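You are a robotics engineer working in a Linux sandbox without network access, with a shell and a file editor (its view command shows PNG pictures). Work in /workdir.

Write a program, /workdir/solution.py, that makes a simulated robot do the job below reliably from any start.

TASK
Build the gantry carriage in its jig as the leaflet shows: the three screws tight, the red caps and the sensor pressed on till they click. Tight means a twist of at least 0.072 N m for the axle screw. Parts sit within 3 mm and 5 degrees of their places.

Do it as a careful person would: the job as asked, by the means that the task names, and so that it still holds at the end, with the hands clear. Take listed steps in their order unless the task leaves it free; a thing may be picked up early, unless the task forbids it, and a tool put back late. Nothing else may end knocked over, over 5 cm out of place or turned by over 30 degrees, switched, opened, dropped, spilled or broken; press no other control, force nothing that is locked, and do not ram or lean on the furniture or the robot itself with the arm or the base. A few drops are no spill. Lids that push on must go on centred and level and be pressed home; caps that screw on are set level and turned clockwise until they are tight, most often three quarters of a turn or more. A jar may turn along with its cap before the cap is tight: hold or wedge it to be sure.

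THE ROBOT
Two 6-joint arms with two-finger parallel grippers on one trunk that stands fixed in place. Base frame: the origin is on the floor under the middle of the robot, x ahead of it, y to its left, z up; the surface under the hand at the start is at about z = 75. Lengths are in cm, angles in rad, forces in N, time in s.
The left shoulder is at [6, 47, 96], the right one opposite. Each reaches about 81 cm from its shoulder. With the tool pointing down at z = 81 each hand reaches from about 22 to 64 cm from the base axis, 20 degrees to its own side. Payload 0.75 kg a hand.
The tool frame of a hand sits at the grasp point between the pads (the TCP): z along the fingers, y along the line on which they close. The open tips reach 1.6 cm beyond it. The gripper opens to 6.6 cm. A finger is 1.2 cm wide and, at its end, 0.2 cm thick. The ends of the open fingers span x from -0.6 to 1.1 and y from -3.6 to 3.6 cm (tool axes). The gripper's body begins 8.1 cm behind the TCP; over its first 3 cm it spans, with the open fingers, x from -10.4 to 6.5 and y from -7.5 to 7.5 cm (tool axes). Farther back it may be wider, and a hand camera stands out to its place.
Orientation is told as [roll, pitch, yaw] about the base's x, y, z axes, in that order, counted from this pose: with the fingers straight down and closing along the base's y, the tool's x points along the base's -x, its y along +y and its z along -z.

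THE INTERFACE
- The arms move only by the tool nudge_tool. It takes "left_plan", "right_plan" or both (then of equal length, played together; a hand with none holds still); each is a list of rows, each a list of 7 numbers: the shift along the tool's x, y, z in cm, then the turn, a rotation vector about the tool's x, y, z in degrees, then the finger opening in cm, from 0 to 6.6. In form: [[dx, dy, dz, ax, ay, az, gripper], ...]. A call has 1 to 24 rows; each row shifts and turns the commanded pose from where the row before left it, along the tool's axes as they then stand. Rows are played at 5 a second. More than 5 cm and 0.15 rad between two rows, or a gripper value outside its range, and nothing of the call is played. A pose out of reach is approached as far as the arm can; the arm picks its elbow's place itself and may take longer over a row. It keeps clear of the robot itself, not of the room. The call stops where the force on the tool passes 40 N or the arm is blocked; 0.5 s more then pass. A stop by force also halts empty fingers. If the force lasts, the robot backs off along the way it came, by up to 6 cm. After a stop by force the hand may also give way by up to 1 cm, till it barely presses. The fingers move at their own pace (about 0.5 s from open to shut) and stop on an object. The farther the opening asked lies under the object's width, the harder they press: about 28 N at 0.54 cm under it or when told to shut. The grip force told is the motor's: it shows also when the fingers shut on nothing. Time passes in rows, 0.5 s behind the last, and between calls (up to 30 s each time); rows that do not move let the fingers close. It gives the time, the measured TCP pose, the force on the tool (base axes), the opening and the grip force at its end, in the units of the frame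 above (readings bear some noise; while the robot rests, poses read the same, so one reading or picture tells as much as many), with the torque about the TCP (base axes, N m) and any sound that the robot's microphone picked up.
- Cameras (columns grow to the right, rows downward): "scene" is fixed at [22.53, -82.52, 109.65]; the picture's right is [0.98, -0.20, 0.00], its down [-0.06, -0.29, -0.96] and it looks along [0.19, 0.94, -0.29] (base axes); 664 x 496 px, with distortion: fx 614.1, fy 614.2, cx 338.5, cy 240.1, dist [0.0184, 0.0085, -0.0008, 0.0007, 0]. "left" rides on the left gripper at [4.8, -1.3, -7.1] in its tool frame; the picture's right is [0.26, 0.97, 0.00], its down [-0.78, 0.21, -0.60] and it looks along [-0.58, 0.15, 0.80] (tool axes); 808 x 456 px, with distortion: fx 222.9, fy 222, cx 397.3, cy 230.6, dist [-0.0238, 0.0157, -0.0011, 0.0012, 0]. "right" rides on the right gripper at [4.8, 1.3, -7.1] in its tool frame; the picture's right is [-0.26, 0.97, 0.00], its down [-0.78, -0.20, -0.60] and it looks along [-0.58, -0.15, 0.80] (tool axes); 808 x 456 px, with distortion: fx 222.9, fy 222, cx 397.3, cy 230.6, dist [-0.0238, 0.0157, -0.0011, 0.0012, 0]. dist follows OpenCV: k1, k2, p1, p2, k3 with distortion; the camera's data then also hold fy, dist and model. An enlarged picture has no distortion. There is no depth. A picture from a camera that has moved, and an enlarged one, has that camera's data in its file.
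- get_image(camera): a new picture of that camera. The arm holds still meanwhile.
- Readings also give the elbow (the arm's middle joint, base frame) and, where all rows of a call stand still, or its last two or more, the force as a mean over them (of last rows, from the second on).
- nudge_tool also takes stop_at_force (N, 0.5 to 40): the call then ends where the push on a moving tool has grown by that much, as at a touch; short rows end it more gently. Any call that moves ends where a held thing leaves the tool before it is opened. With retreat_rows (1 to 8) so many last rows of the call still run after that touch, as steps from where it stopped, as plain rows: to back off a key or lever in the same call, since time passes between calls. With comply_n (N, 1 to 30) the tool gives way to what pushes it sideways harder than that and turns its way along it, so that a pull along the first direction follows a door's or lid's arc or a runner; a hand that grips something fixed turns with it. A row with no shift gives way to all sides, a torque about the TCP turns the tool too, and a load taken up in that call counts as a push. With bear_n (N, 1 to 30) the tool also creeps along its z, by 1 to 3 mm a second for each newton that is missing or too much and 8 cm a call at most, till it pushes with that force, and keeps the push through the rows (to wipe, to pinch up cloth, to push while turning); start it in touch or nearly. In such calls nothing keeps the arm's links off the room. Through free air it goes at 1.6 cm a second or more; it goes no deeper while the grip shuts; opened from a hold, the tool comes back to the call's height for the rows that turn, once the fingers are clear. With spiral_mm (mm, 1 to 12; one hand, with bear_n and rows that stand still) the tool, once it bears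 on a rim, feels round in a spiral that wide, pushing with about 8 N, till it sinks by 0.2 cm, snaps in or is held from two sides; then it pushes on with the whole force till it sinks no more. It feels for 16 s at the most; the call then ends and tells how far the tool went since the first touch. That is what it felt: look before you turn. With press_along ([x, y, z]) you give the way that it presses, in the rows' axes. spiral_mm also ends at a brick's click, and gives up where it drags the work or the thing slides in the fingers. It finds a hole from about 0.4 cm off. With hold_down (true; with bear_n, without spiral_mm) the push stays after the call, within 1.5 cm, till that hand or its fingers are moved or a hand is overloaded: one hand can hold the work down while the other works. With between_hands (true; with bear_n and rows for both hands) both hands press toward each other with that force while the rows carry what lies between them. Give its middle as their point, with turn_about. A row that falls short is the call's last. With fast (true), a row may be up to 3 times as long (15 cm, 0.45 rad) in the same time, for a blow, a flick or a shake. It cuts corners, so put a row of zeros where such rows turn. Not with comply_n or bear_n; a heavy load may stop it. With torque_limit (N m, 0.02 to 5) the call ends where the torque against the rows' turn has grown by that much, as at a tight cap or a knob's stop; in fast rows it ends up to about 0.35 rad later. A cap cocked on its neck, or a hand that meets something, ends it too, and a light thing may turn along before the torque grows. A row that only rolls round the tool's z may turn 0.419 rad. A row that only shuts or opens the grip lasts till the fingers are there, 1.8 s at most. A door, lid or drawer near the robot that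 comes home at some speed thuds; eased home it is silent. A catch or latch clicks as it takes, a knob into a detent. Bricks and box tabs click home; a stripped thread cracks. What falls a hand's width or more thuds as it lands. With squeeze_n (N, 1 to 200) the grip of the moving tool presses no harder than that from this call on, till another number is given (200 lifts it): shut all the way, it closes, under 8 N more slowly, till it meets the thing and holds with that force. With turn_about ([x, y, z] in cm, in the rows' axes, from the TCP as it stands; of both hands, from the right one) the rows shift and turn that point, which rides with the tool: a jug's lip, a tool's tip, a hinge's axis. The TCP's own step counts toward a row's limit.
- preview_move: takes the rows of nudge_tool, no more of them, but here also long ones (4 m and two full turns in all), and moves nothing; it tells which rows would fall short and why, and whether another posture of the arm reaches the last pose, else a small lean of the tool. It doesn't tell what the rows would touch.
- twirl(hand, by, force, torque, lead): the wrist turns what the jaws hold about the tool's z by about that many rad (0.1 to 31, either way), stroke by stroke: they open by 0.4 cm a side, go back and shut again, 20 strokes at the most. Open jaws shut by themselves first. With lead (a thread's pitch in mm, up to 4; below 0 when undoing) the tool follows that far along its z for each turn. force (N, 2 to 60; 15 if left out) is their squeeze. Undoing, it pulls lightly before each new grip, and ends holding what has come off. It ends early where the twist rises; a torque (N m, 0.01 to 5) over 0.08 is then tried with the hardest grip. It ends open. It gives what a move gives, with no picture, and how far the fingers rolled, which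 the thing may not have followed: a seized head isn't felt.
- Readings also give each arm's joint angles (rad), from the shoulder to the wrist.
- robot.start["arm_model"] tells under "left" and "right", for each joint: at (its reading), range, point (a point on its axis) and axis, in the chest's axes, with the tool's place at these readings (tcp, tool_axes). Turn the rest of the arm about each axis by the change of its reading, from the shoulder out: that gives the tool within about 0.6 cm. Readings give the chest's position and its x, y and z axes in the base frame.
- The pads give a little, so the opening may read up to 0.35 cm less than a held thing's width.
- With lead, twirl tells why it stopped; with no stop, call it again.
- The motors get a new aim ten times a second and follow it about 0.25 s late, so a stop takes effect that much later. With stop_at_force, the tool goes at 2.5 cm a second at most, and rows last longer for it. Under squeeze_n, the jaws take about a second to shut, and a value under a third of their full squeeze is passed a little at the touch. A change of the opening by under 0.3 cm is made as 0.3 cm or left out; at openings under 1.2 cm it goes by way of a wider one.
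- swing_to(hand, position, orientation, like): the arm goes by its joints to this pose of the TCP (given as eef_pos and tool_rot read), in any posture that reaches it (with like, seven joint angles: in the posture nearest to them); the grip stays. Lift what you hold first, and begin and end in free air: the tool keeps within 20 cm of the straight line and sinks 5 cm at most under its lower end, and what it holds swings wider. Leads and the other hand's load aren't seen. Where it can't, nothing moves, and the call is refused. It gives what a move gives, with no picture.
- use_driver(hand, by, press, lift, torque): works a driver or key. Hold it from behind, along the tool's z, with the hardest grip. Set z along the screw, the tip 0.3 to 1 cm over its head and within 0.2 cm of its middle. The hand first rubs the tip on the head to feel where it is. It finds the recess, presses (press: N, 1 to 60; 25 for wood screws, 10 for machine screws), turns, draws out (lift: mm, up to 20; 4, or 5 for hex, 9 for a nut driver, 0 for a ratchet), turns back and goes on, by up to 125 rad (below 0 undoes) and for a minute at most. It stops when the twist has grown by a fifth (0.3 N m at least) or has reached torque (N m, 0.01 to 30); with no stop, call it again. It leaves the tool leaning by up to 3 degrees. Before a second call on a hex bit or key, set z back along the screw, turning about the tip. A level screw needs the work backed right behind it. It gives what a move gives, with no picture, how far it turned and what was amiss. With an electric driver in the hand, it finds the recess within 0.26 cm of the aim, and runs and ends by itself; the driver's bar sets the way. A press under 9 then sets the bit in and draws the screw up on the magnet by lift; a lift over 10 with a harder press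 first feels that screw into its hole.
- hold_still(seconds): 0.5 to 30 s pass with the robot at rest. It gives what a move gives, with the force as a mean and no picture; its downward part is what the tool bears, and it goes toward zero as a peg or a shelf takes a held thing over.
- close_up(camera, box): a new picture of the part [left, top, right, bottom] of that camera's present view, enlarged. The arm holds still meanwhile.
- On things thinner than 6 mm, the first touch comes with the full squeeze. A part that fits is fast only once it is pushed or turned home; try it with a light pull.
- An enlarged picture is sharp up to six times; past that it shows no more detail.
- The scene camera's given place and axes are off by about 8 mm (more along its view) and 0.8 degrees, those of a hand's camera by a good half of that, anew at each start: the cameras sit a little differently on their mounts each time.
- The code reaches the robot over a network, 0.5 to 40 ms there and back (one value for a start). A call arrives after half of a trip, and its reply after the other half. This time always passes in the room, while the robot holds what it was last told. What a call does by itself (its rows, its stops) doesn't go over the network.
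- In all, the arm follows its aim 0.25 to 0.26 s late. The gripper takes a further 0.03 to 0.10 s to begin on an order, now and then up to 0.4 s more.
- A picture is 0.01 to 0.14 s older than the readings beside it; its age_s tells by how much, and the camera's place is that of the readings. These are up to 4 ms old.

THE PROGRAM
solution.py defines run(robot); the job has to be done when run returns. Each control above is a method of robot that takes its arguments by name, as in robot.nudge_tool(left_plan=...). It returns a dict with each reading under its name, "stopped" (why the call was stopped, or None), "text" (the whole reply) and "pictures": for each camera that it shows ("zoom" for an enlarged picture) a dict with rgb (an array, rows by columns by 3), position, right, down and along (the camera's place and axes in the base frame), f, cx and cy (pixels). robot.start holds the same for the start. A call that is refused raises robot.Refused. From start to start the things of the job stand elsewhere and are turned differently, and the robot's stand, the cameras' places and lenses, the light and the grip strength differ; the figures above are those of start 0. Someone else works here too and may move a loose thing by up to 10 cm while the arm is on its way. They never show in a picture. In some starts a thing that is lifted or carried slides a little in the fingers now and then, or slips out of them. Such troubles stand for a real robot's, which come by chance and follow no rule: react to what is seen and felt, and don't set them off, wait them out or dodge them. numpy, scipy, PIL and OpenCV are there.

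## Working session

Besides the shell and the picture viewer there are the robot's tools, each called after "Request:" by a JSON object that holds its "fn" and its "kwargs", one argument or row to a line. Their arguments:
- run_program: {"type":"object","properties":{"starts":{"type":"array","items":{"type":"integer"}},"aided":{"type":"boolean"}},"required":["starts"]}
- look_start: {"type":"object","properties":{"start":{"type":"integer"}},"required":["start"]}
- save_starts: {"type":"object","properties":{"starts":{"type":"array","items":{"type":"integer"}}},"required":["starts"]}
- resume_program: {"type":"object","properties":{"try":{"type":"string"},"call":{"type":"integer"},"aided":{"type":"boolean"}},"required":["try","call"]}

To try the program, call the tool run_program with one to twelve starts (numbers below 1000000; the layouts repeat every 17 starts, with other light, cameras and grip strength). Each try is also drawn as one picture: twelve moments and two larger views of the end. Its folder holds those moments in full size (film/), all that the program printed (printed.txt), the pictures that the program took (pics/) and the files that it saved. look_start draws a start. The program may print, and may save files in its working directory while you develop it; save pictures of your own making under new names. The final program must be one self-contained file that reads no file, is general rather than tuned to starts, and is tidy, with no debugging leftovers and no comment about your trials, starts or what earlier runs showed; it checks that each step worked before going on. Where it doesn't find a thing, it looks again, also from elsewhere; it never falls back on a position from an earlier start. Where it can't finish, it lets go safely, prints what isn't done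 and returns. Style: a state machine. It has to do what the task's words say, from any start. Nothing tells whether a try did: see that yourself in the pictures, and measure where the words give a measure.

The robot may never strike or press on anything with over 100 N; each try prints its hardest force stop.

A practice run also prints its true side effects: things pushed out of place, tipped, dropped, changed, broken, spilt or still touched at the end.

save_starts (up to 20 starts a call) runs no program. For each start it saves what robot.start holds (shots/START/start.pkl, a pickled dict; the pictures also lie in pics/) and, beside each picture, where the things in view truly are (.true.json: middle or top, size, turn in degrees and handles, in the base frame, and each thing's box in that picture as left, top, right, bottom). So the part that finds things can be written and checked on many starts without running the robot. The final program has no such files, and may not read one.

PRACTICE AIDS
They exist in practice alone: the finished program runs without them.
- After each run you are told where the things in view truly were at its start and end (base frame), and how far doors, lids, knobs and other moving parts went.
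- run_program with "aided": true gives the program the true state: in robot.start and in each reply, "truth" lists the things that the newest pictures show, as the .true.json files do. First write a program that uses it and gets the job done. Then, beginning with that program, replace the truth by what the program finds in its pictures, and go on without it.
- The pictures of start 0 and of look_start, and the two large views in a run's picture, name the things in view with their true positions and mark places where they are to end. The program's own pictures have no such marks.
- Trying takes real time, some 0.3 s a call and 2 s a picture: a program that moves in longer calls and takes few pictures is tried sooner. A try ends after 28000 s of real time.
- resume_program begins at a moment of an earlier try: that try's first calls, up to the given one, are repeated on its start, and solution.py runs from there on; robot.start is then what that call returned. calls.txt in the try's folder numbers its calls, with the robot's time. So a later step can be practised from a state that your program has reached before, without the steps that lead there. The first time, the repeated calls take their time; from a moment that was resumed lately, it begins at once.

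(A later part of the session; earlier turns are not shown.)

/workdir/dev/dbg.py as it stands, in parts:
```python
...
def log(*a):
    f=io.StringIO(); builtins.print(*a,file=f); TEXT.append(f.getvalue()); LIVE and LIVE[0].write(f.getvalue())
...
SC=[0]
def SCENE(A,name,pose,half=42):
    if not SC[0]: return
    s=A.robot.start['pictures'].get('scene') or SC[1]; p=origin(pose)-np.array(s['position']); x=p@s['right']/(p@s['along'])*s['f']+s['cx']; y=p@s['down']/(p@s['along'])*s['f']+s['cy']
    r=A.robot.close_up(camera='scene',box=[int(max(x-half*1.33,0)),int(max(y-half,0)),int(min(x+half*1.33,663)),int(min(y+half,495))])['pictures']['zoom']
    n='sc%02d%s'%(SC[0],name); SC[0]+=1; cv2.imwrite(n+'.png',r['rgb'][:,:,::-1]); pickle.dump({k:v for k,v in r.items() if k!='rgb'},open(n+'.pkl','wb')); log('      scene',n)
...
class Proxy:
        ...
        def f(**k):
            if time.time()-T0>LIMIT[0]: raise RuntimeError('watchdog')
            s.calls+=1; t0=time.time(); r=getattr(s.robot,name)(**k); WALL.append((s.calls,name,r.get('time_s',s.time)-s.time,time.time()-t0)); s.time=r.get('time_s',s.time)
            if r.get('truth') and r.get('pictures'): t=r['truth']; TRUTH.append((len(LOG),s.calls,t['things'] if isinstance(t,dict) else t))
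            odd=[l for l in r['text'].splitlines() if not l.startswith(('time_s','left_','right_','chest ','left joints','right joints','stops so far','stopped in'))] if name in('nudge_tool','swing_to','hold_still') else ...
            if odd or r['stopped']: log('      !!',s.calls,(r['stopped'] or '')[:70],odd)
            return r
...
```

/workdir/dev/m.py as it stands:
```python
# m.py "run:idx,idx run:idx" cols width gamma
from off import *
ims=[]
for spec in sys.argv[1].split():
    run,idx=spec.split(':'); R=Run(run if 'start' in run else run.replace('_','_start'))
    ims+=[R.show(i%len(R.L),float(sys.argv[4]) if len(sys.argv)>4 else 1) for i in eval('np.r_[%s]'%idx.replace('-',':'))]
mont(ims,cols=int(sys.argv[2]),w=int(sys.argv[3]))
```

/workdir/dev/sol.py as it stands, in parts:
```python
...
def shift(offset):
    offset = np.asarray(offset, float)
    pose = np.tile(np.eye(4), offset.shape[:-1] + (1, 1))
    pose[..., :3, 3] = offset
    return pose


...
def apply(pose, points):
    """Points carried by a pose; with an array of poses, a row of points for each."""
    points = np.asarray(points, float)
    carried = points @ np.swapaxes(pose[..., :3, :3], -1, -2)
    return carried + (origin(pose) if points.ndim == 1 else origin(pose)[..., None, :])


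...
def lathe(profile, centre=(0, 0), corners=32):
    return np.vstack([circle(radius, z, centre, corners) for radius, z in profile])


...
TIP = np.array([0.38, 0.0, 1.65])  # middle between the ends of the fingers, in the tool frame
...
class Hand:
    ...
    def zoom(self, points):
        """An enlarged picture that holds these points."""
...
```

```bash
cd /workdir; a=$(grep -n "PLAN call 661" runs/070_start278/log.txt | head -1 | cut -d: -f1); b=$(grep -n "PLAN call 758" runs/070_start278/log.txt | head -1 | cut -d: -f1); sed -n "$a,${b}p" runs/070_start278/log.txt | grep -v "  way \|edges" | cut -c1-130 | sed -n '14,110p'
```

```text
      step [1.44 0.3  3.74] [ 0.12 -0.04 -0.  ] None [-12.3 -10.3   2.3]
      step [-0.93 -0.02  0.93] [ 0.24  0.36 -0.32] None [ 5.5  4.5 -1.7]
      step [ 1.76 -0.4   2.52] [-0.16 -0.34  0.07] 5 [-2.9 -1.9  7.2]
      step [ 1.52 -0.57 -2.47] [ 0.04 -0.19  0.01] 5 [-7.6 -4.6 11. ]
    felt -0.10 [ 1.52 -0.57  0.98]
      step [-4.2  -0.53 -7.27] [-0.16  0.59 -0.03] 0 [-12.7  -9.9   2.1]
      step [-1.84 -1.5  -4.28] [-0.5  -0.01  0.2 ] 0 [2.8 3.  1.6]
      step [-1.71  1.26 -1.01] [0.17 0.27 0.23] 0 [10.9  9.7  4.1]
      step [-1.09 -2.31 -4.6 ] [-0.35 -0.54 -0.11] 0 [-10.2  -8.8   0.2]
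      step [-0.84 -2.04 -2.59] [-0.38 -0.01  0.05] 1.0003533721022289 [2.7 2.  2.1]
      step [ 0.35 -0.83 -0.48] [-0.18 -0.2  -0.02] 5 [-6.9 -5.3  5.4]
      step [ 0.03 -1.14 -2.43] [-0.17 -0.07  0.01] 5 [1.6 3.  8. ]
    gripped 0.78 [-0.96 -1.87  1.78]
      pic #176
    held 0.85 [ 0.2  -1.79 -0.77] [ 2.11 -3.16  7.36]
FIT call 686 t 791.6 w 1243 
      pic #177
    held 0.98 [ 0.35  0.19 -0.66] [ 0.07  0.19 -0.49]
    unmoved 0.96
      pic #178
    support 0.92 [-1.   -1.21 -0.33] [ 0.33 -0.3  -0.25]
      step [0.45 1.72 2.82] [ 0.12 -0.47 -0.13] None [-4.1 -6.2  4.4]
      step [ 0.03 -0.89  0.1 ] [ 0.11 -0.73 -0.08] None [-2.1 -4.6 -1.5]
      wobble [-0.87 -0.01  0.03] [-0.16 -0.1   0.47] [-1.6 -1.4  4.8]
      wobble [-1.03  0.01 -3.26] [-0.2   0.29  0.24] [-1.8 -2.7  5. ]
    attempts 1 stays above 1.2607935003262583
INSPECT call 697 t 811.8 w 1304 
      pic #179
    support 0.90 [-1.52 -1.57 -0.34] [ 0.36 -0.27  0.09]
      pic #180
    head 0.13 [-0.05 -0.08 -0.36]
LOOK_AGAIN call 700 t 812.6 w 1306 
INSPECT call 702 t 818.9 w 1311 
      pic #181
    support 0.90 [-2.01 -1.64 -0.32] [ 0.04  0.2  -0.15]
      pic #182
    head 0.14 [-0.02 -0.04 -0.13]
LOOK_AGAIN call 705 t 819.6 w 1313 
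INSPECT call 707 t 824.5 w 1317 
      pic #183
    support 0.86 [-1.69 -0.75 -0.61] [ 0.08 -0.43 -0.1 ]
      pic #184
    head 0.32 [-0.04  0.06 -0.72]
LOOK_AGAIN call 710 t 825.2 w 1319 
INSPECT call 713 t 832.8 w 1325 
      pic #185
    support 0.93 [-1.32 -1.59 -0.11] [ 0.01  0.3  -0.12]
      pic #186
    head 0.14 [-0.03 -0.   -0.39]
LOOK_AGAIN call 716 t 833.5 w 1328 
axle screw in the front post: the axle screw is not in its place
RECOVER call 716 t 833.5 w 1328 
      pic #187
      pic #188
    identify round spacer 0.16 0.48 [33.84  3.81 75.51] grey
    identify axle screw 0.82 0.99 [34.18  4.7  75.4 ] grey
NEXT_STEP call 722 t 837.4 w 1333 
PLAN call 722 t 837.4 w 1333 axle screw in the front post
    move left axle screw RELAY  9.3 [33.82  5.39 75.23] [28.11  0.68 75.23] tilts [3, 3]
APPROACH call 722 t 837.4 w 1336 
      pic #189
      pic #190
    located 0.58 [9.01 0.9  0.  ]
    lies otherwise 0.66 0.58
NEXT_STEP call 728 t 851.2 w 1347 
PLAN call 728 t 851.2 w 1347 axle screw in the front post
    move left axle screw FIT  4.5 [34.97  3.62 75.23] [41.1  -4.09 79.51] tilts [23, 55]
APPROACH call 728 t 851.2 w 1347 
      pic #191
      pic #192
    located 0.80 [0.86 1.12 0.  ]
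      step [ 2.02 -0.4   1.66] [ 0.51 -0.26  0.24] None [-2.9  4.8  2.5]
      step [-2.47  2.67 -2.94] [ 0.61  0.35 -0.3 ] None [-0.9  4.1 -0.8]
      step [-0.6   0.12 -0.21] [ 0.2   0.17 -0.02] None [ 1.8 -4.3 -1.7]
      pic #193
    located 0.55 [0.29 1.54 0.  ]
PICK call 737 t 858.3 w 1357 
      step [-0.25  2.17 -1.2 ] [0.72 0.3  0.33] None [ 1.1 -1.5  2.6]
      step [-0.59  0.31 -0.65] [0.37 0.22 0.06] None [ 2.6 -3.9 -2.8]
      step [ 3.09 -3.57  6.23] [-0.65 -0.73  0.04] 5 [-1.6  0.3  3.4]
      step [ 3.19 -3.28 -2.21] [-0.67 -0.38 -0.18] 5 [-7.8  9.6 20.4]
    felt -0.34 [ 3.19 -3.28  3.37]
      step [ 0.82 -1.7  -0.33] [ 0.12 -0.25  0.03] 0 [-4.  5.  2.]
      step [ 0.29 -1.22  0.08] [ 0.16 -0.27 -0.08] 0 [-4.1  5.6  2.7]
      step [-0.65  0.16 -1.11] [ 0.26 -0.12 -0.08] 1.0000000000000009 [-0.6  0.8  4.3]
    gripped 0.81 [-1.14  0.12  0.5 ]
      pic #194
    held 0.45 [-2.74  2.25 -2.76] [ -2.91 -10.43  -7.7 ]
axle screw in the front post: the axle screw does not sit between the fingers
RECOVER call 748 t 867.0 w 1367 
SET_DOWN call 749 t 869.2 w 1369 
      step [ 0.13 -0.68 -0.68] [ 0.18 -0.18 -0.14] 0 [0.5 1.5 2.7]
      step [ 2.94 -3.27  6.02] [-0.3  -0.55  0.15] 5 [ 0.6 -1.1  2.9]
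      step [ 0.55 -1.37 -0.74] [-0.21 -0.18  0.01] 5 [-3.8  6.4  9.8]
      step [-0.4   0.48 -2.29] [ 0.26  0.09 -0.14] 5 [-0.8  0.7 12.8]
NEXT_STEP call 758 t 877.3 w 1378 
PLAN call 758 t 877.3 w 1378 axle screw in the front post
```

```bash
cd /workdir/dev; python3 m.py "070_262:146,149,151,153,155 070_278:177,180,182,190,193,194,198" 4 480
```

```text
(no output)
```

View /workdir/v/a.png

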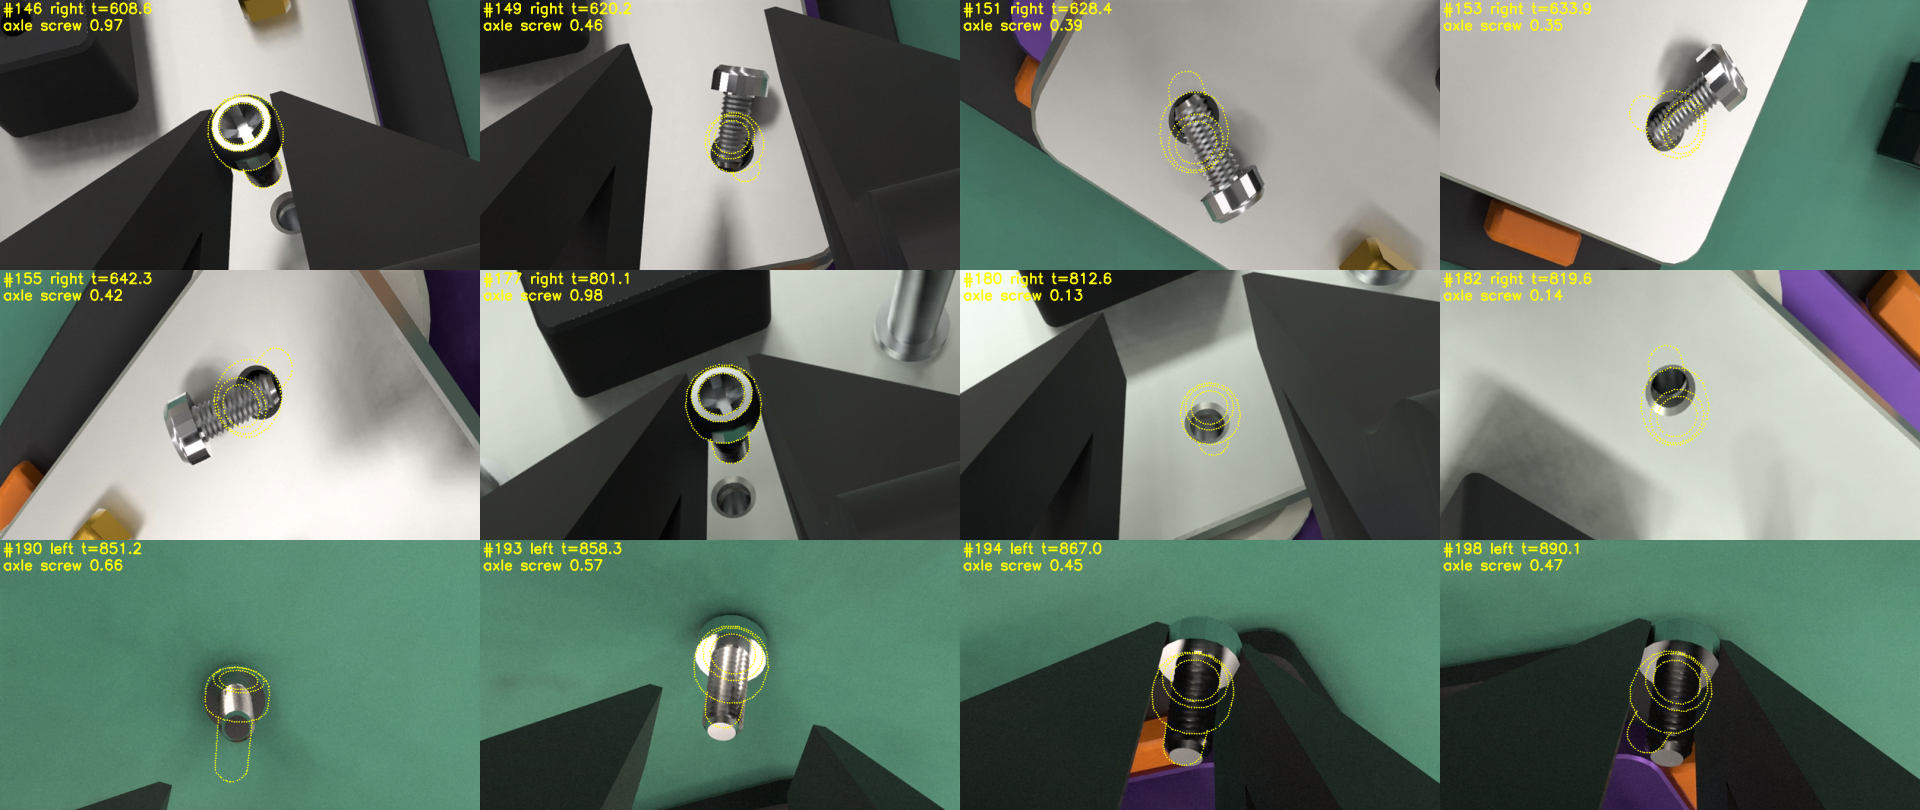

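```bash
cd /workdir; cat >> dev/dbg.py <<'E'
def watch(A,names=('wobble_towards','set_fingers','rise','settle')):
    SC[0]=1
    for n in names:
        def wrap(f,n=n):
            def g(self,*a,**k):
                r=f(self,*a,**k); p=apply(self.pose,TIP); log('    after',n,'opening',self.opening)
                self.zoom(p+lathe([(1.5,-2),(1.5,1)])); SCENE(A,n[:3],shift(p),half=30); return r
            return g
        setattr(Hand,n,wrap(getattr(Hand,n)))
E
dev/rs 070_start262 500 "A.state is State.INSPECT" "LIMIT[0]=3000;watch(A)"
```

```text
(no output)
```

Request:
{"fn": "resume_program", "kwargs": {
  "try": "070_start262",
  "call": 500
}}

```text
start 262: the program ran to its end; ended at 1503 s after 1178 calls; force stops 1, the hardest at 40 N; side effects: none; picture: runs/071_start262/film.png
truly, at the start (base frame, cm): round spacer middle [27.1, 2.2, 75.5], turned 119.0 degrees; round spacer middle [56.4, 29.0, 75.5], turned -1.0 degrees; hexagon spacer middle [52.9, 12.8, 75.5], turned -88.0 degrees; round spacer middle [56.9, 33.7, 75.5], turned -107.0 degrees; round spacer middle [48.8, 34.8, 75.5], turned -19.0 degrees; hexagon spacer middle [48.2, -4.6, 75.5], turned 109.0 degrees; guide wheel middle [52.4, 23.4, 75.5], turned 45.0 degrees; guide wheel middle [55.8, -8.0, 75.5], turned -102.0 degrees; guide wheel middle [39.8, 35.1, 75.5], turned 111.0 degrees; tool plate middle [35.1, 22.2, 76.6], turned -98.0 degrees; belt idler middle [28.1, 10.6, 75.7], turned 122.0 degrees; belt idler middle [50.1, -10.5, 75.7], turned 78.0 degrees; axle screw middle [57.2, 7.6, 75.3], turned -50.0 degrees; axle screw middle [28.7, -11.0, 75.3], turned -27.0 degrees; axle screw middle [40.6, -32.4, 75.3], turned 95.0 degrees; idler cap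 middle [23.5, 3.5, 75.5], turned 110.0 degrees
truly, at the end (base frame, cm): round spacer middle [43.1, -3.4, 76.9], turned -60.0 degrees; round spacer middle [43.1, -3.4, 79.0], turned -169.0 degrees; hexagon spacer middle [35.9, 0.8, 76.9], turned -28.0 degrees; guide wheel middle [43.1, -3.4, 77.9], turned 142.0 degrees; guide wheel middle [35.9, 0.8, 77.9], turned -101.0 degrees; tool plate middle [39.6, 0.8, 81.0], turned -90.0 degrees; belt idler middle [28.1, 10.6, 75.7], turned 122.0 degrees; belt idler middle [50.1, -10.5, 75.7], turned 78.0 degrees; axle screw middle [43.5, 3.5, 80.5], turned 33.0 degrees; axle screw middle [28.7, -9.2, 75.3], turned 38.0 degrees; axle screw middle [43.1, -3.4, 80.3], turned 70.0 degrees; idler cap middle [23.5, 3.5, 75.5], turned 110.0 degrees; idler cap middle [36.4, -23.3, 75.5], turned 18.0 degrees; home sensor middle [52.9, -0.2, 75.8], turned -173.0 degrees; axle plate middle [39.5, 0.8, 77.7], turned -90.0 degrees; electric cross screwdriver shaft middle [51.5, -20.0, 80.5], turned to -0.0 degrees (shut 0.0, open 360.0)
truly, parts that move: electric cross screwdriver shaft turns from 0 (shut) to 360 (open) degrees: -0 at the start, -0 to -0 on the way, -0 at the end
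left 12 APPROACH calls 1678 cpu 124 wall 3000 recov 13 | f
    if time.time()-T0>LIMIT[0]: raise RuntimeError('watchdog')
                                ^^^^^^^^^^^^^^^^^^^^^^^^^^^^^^
RuntimeError: watchdog
```

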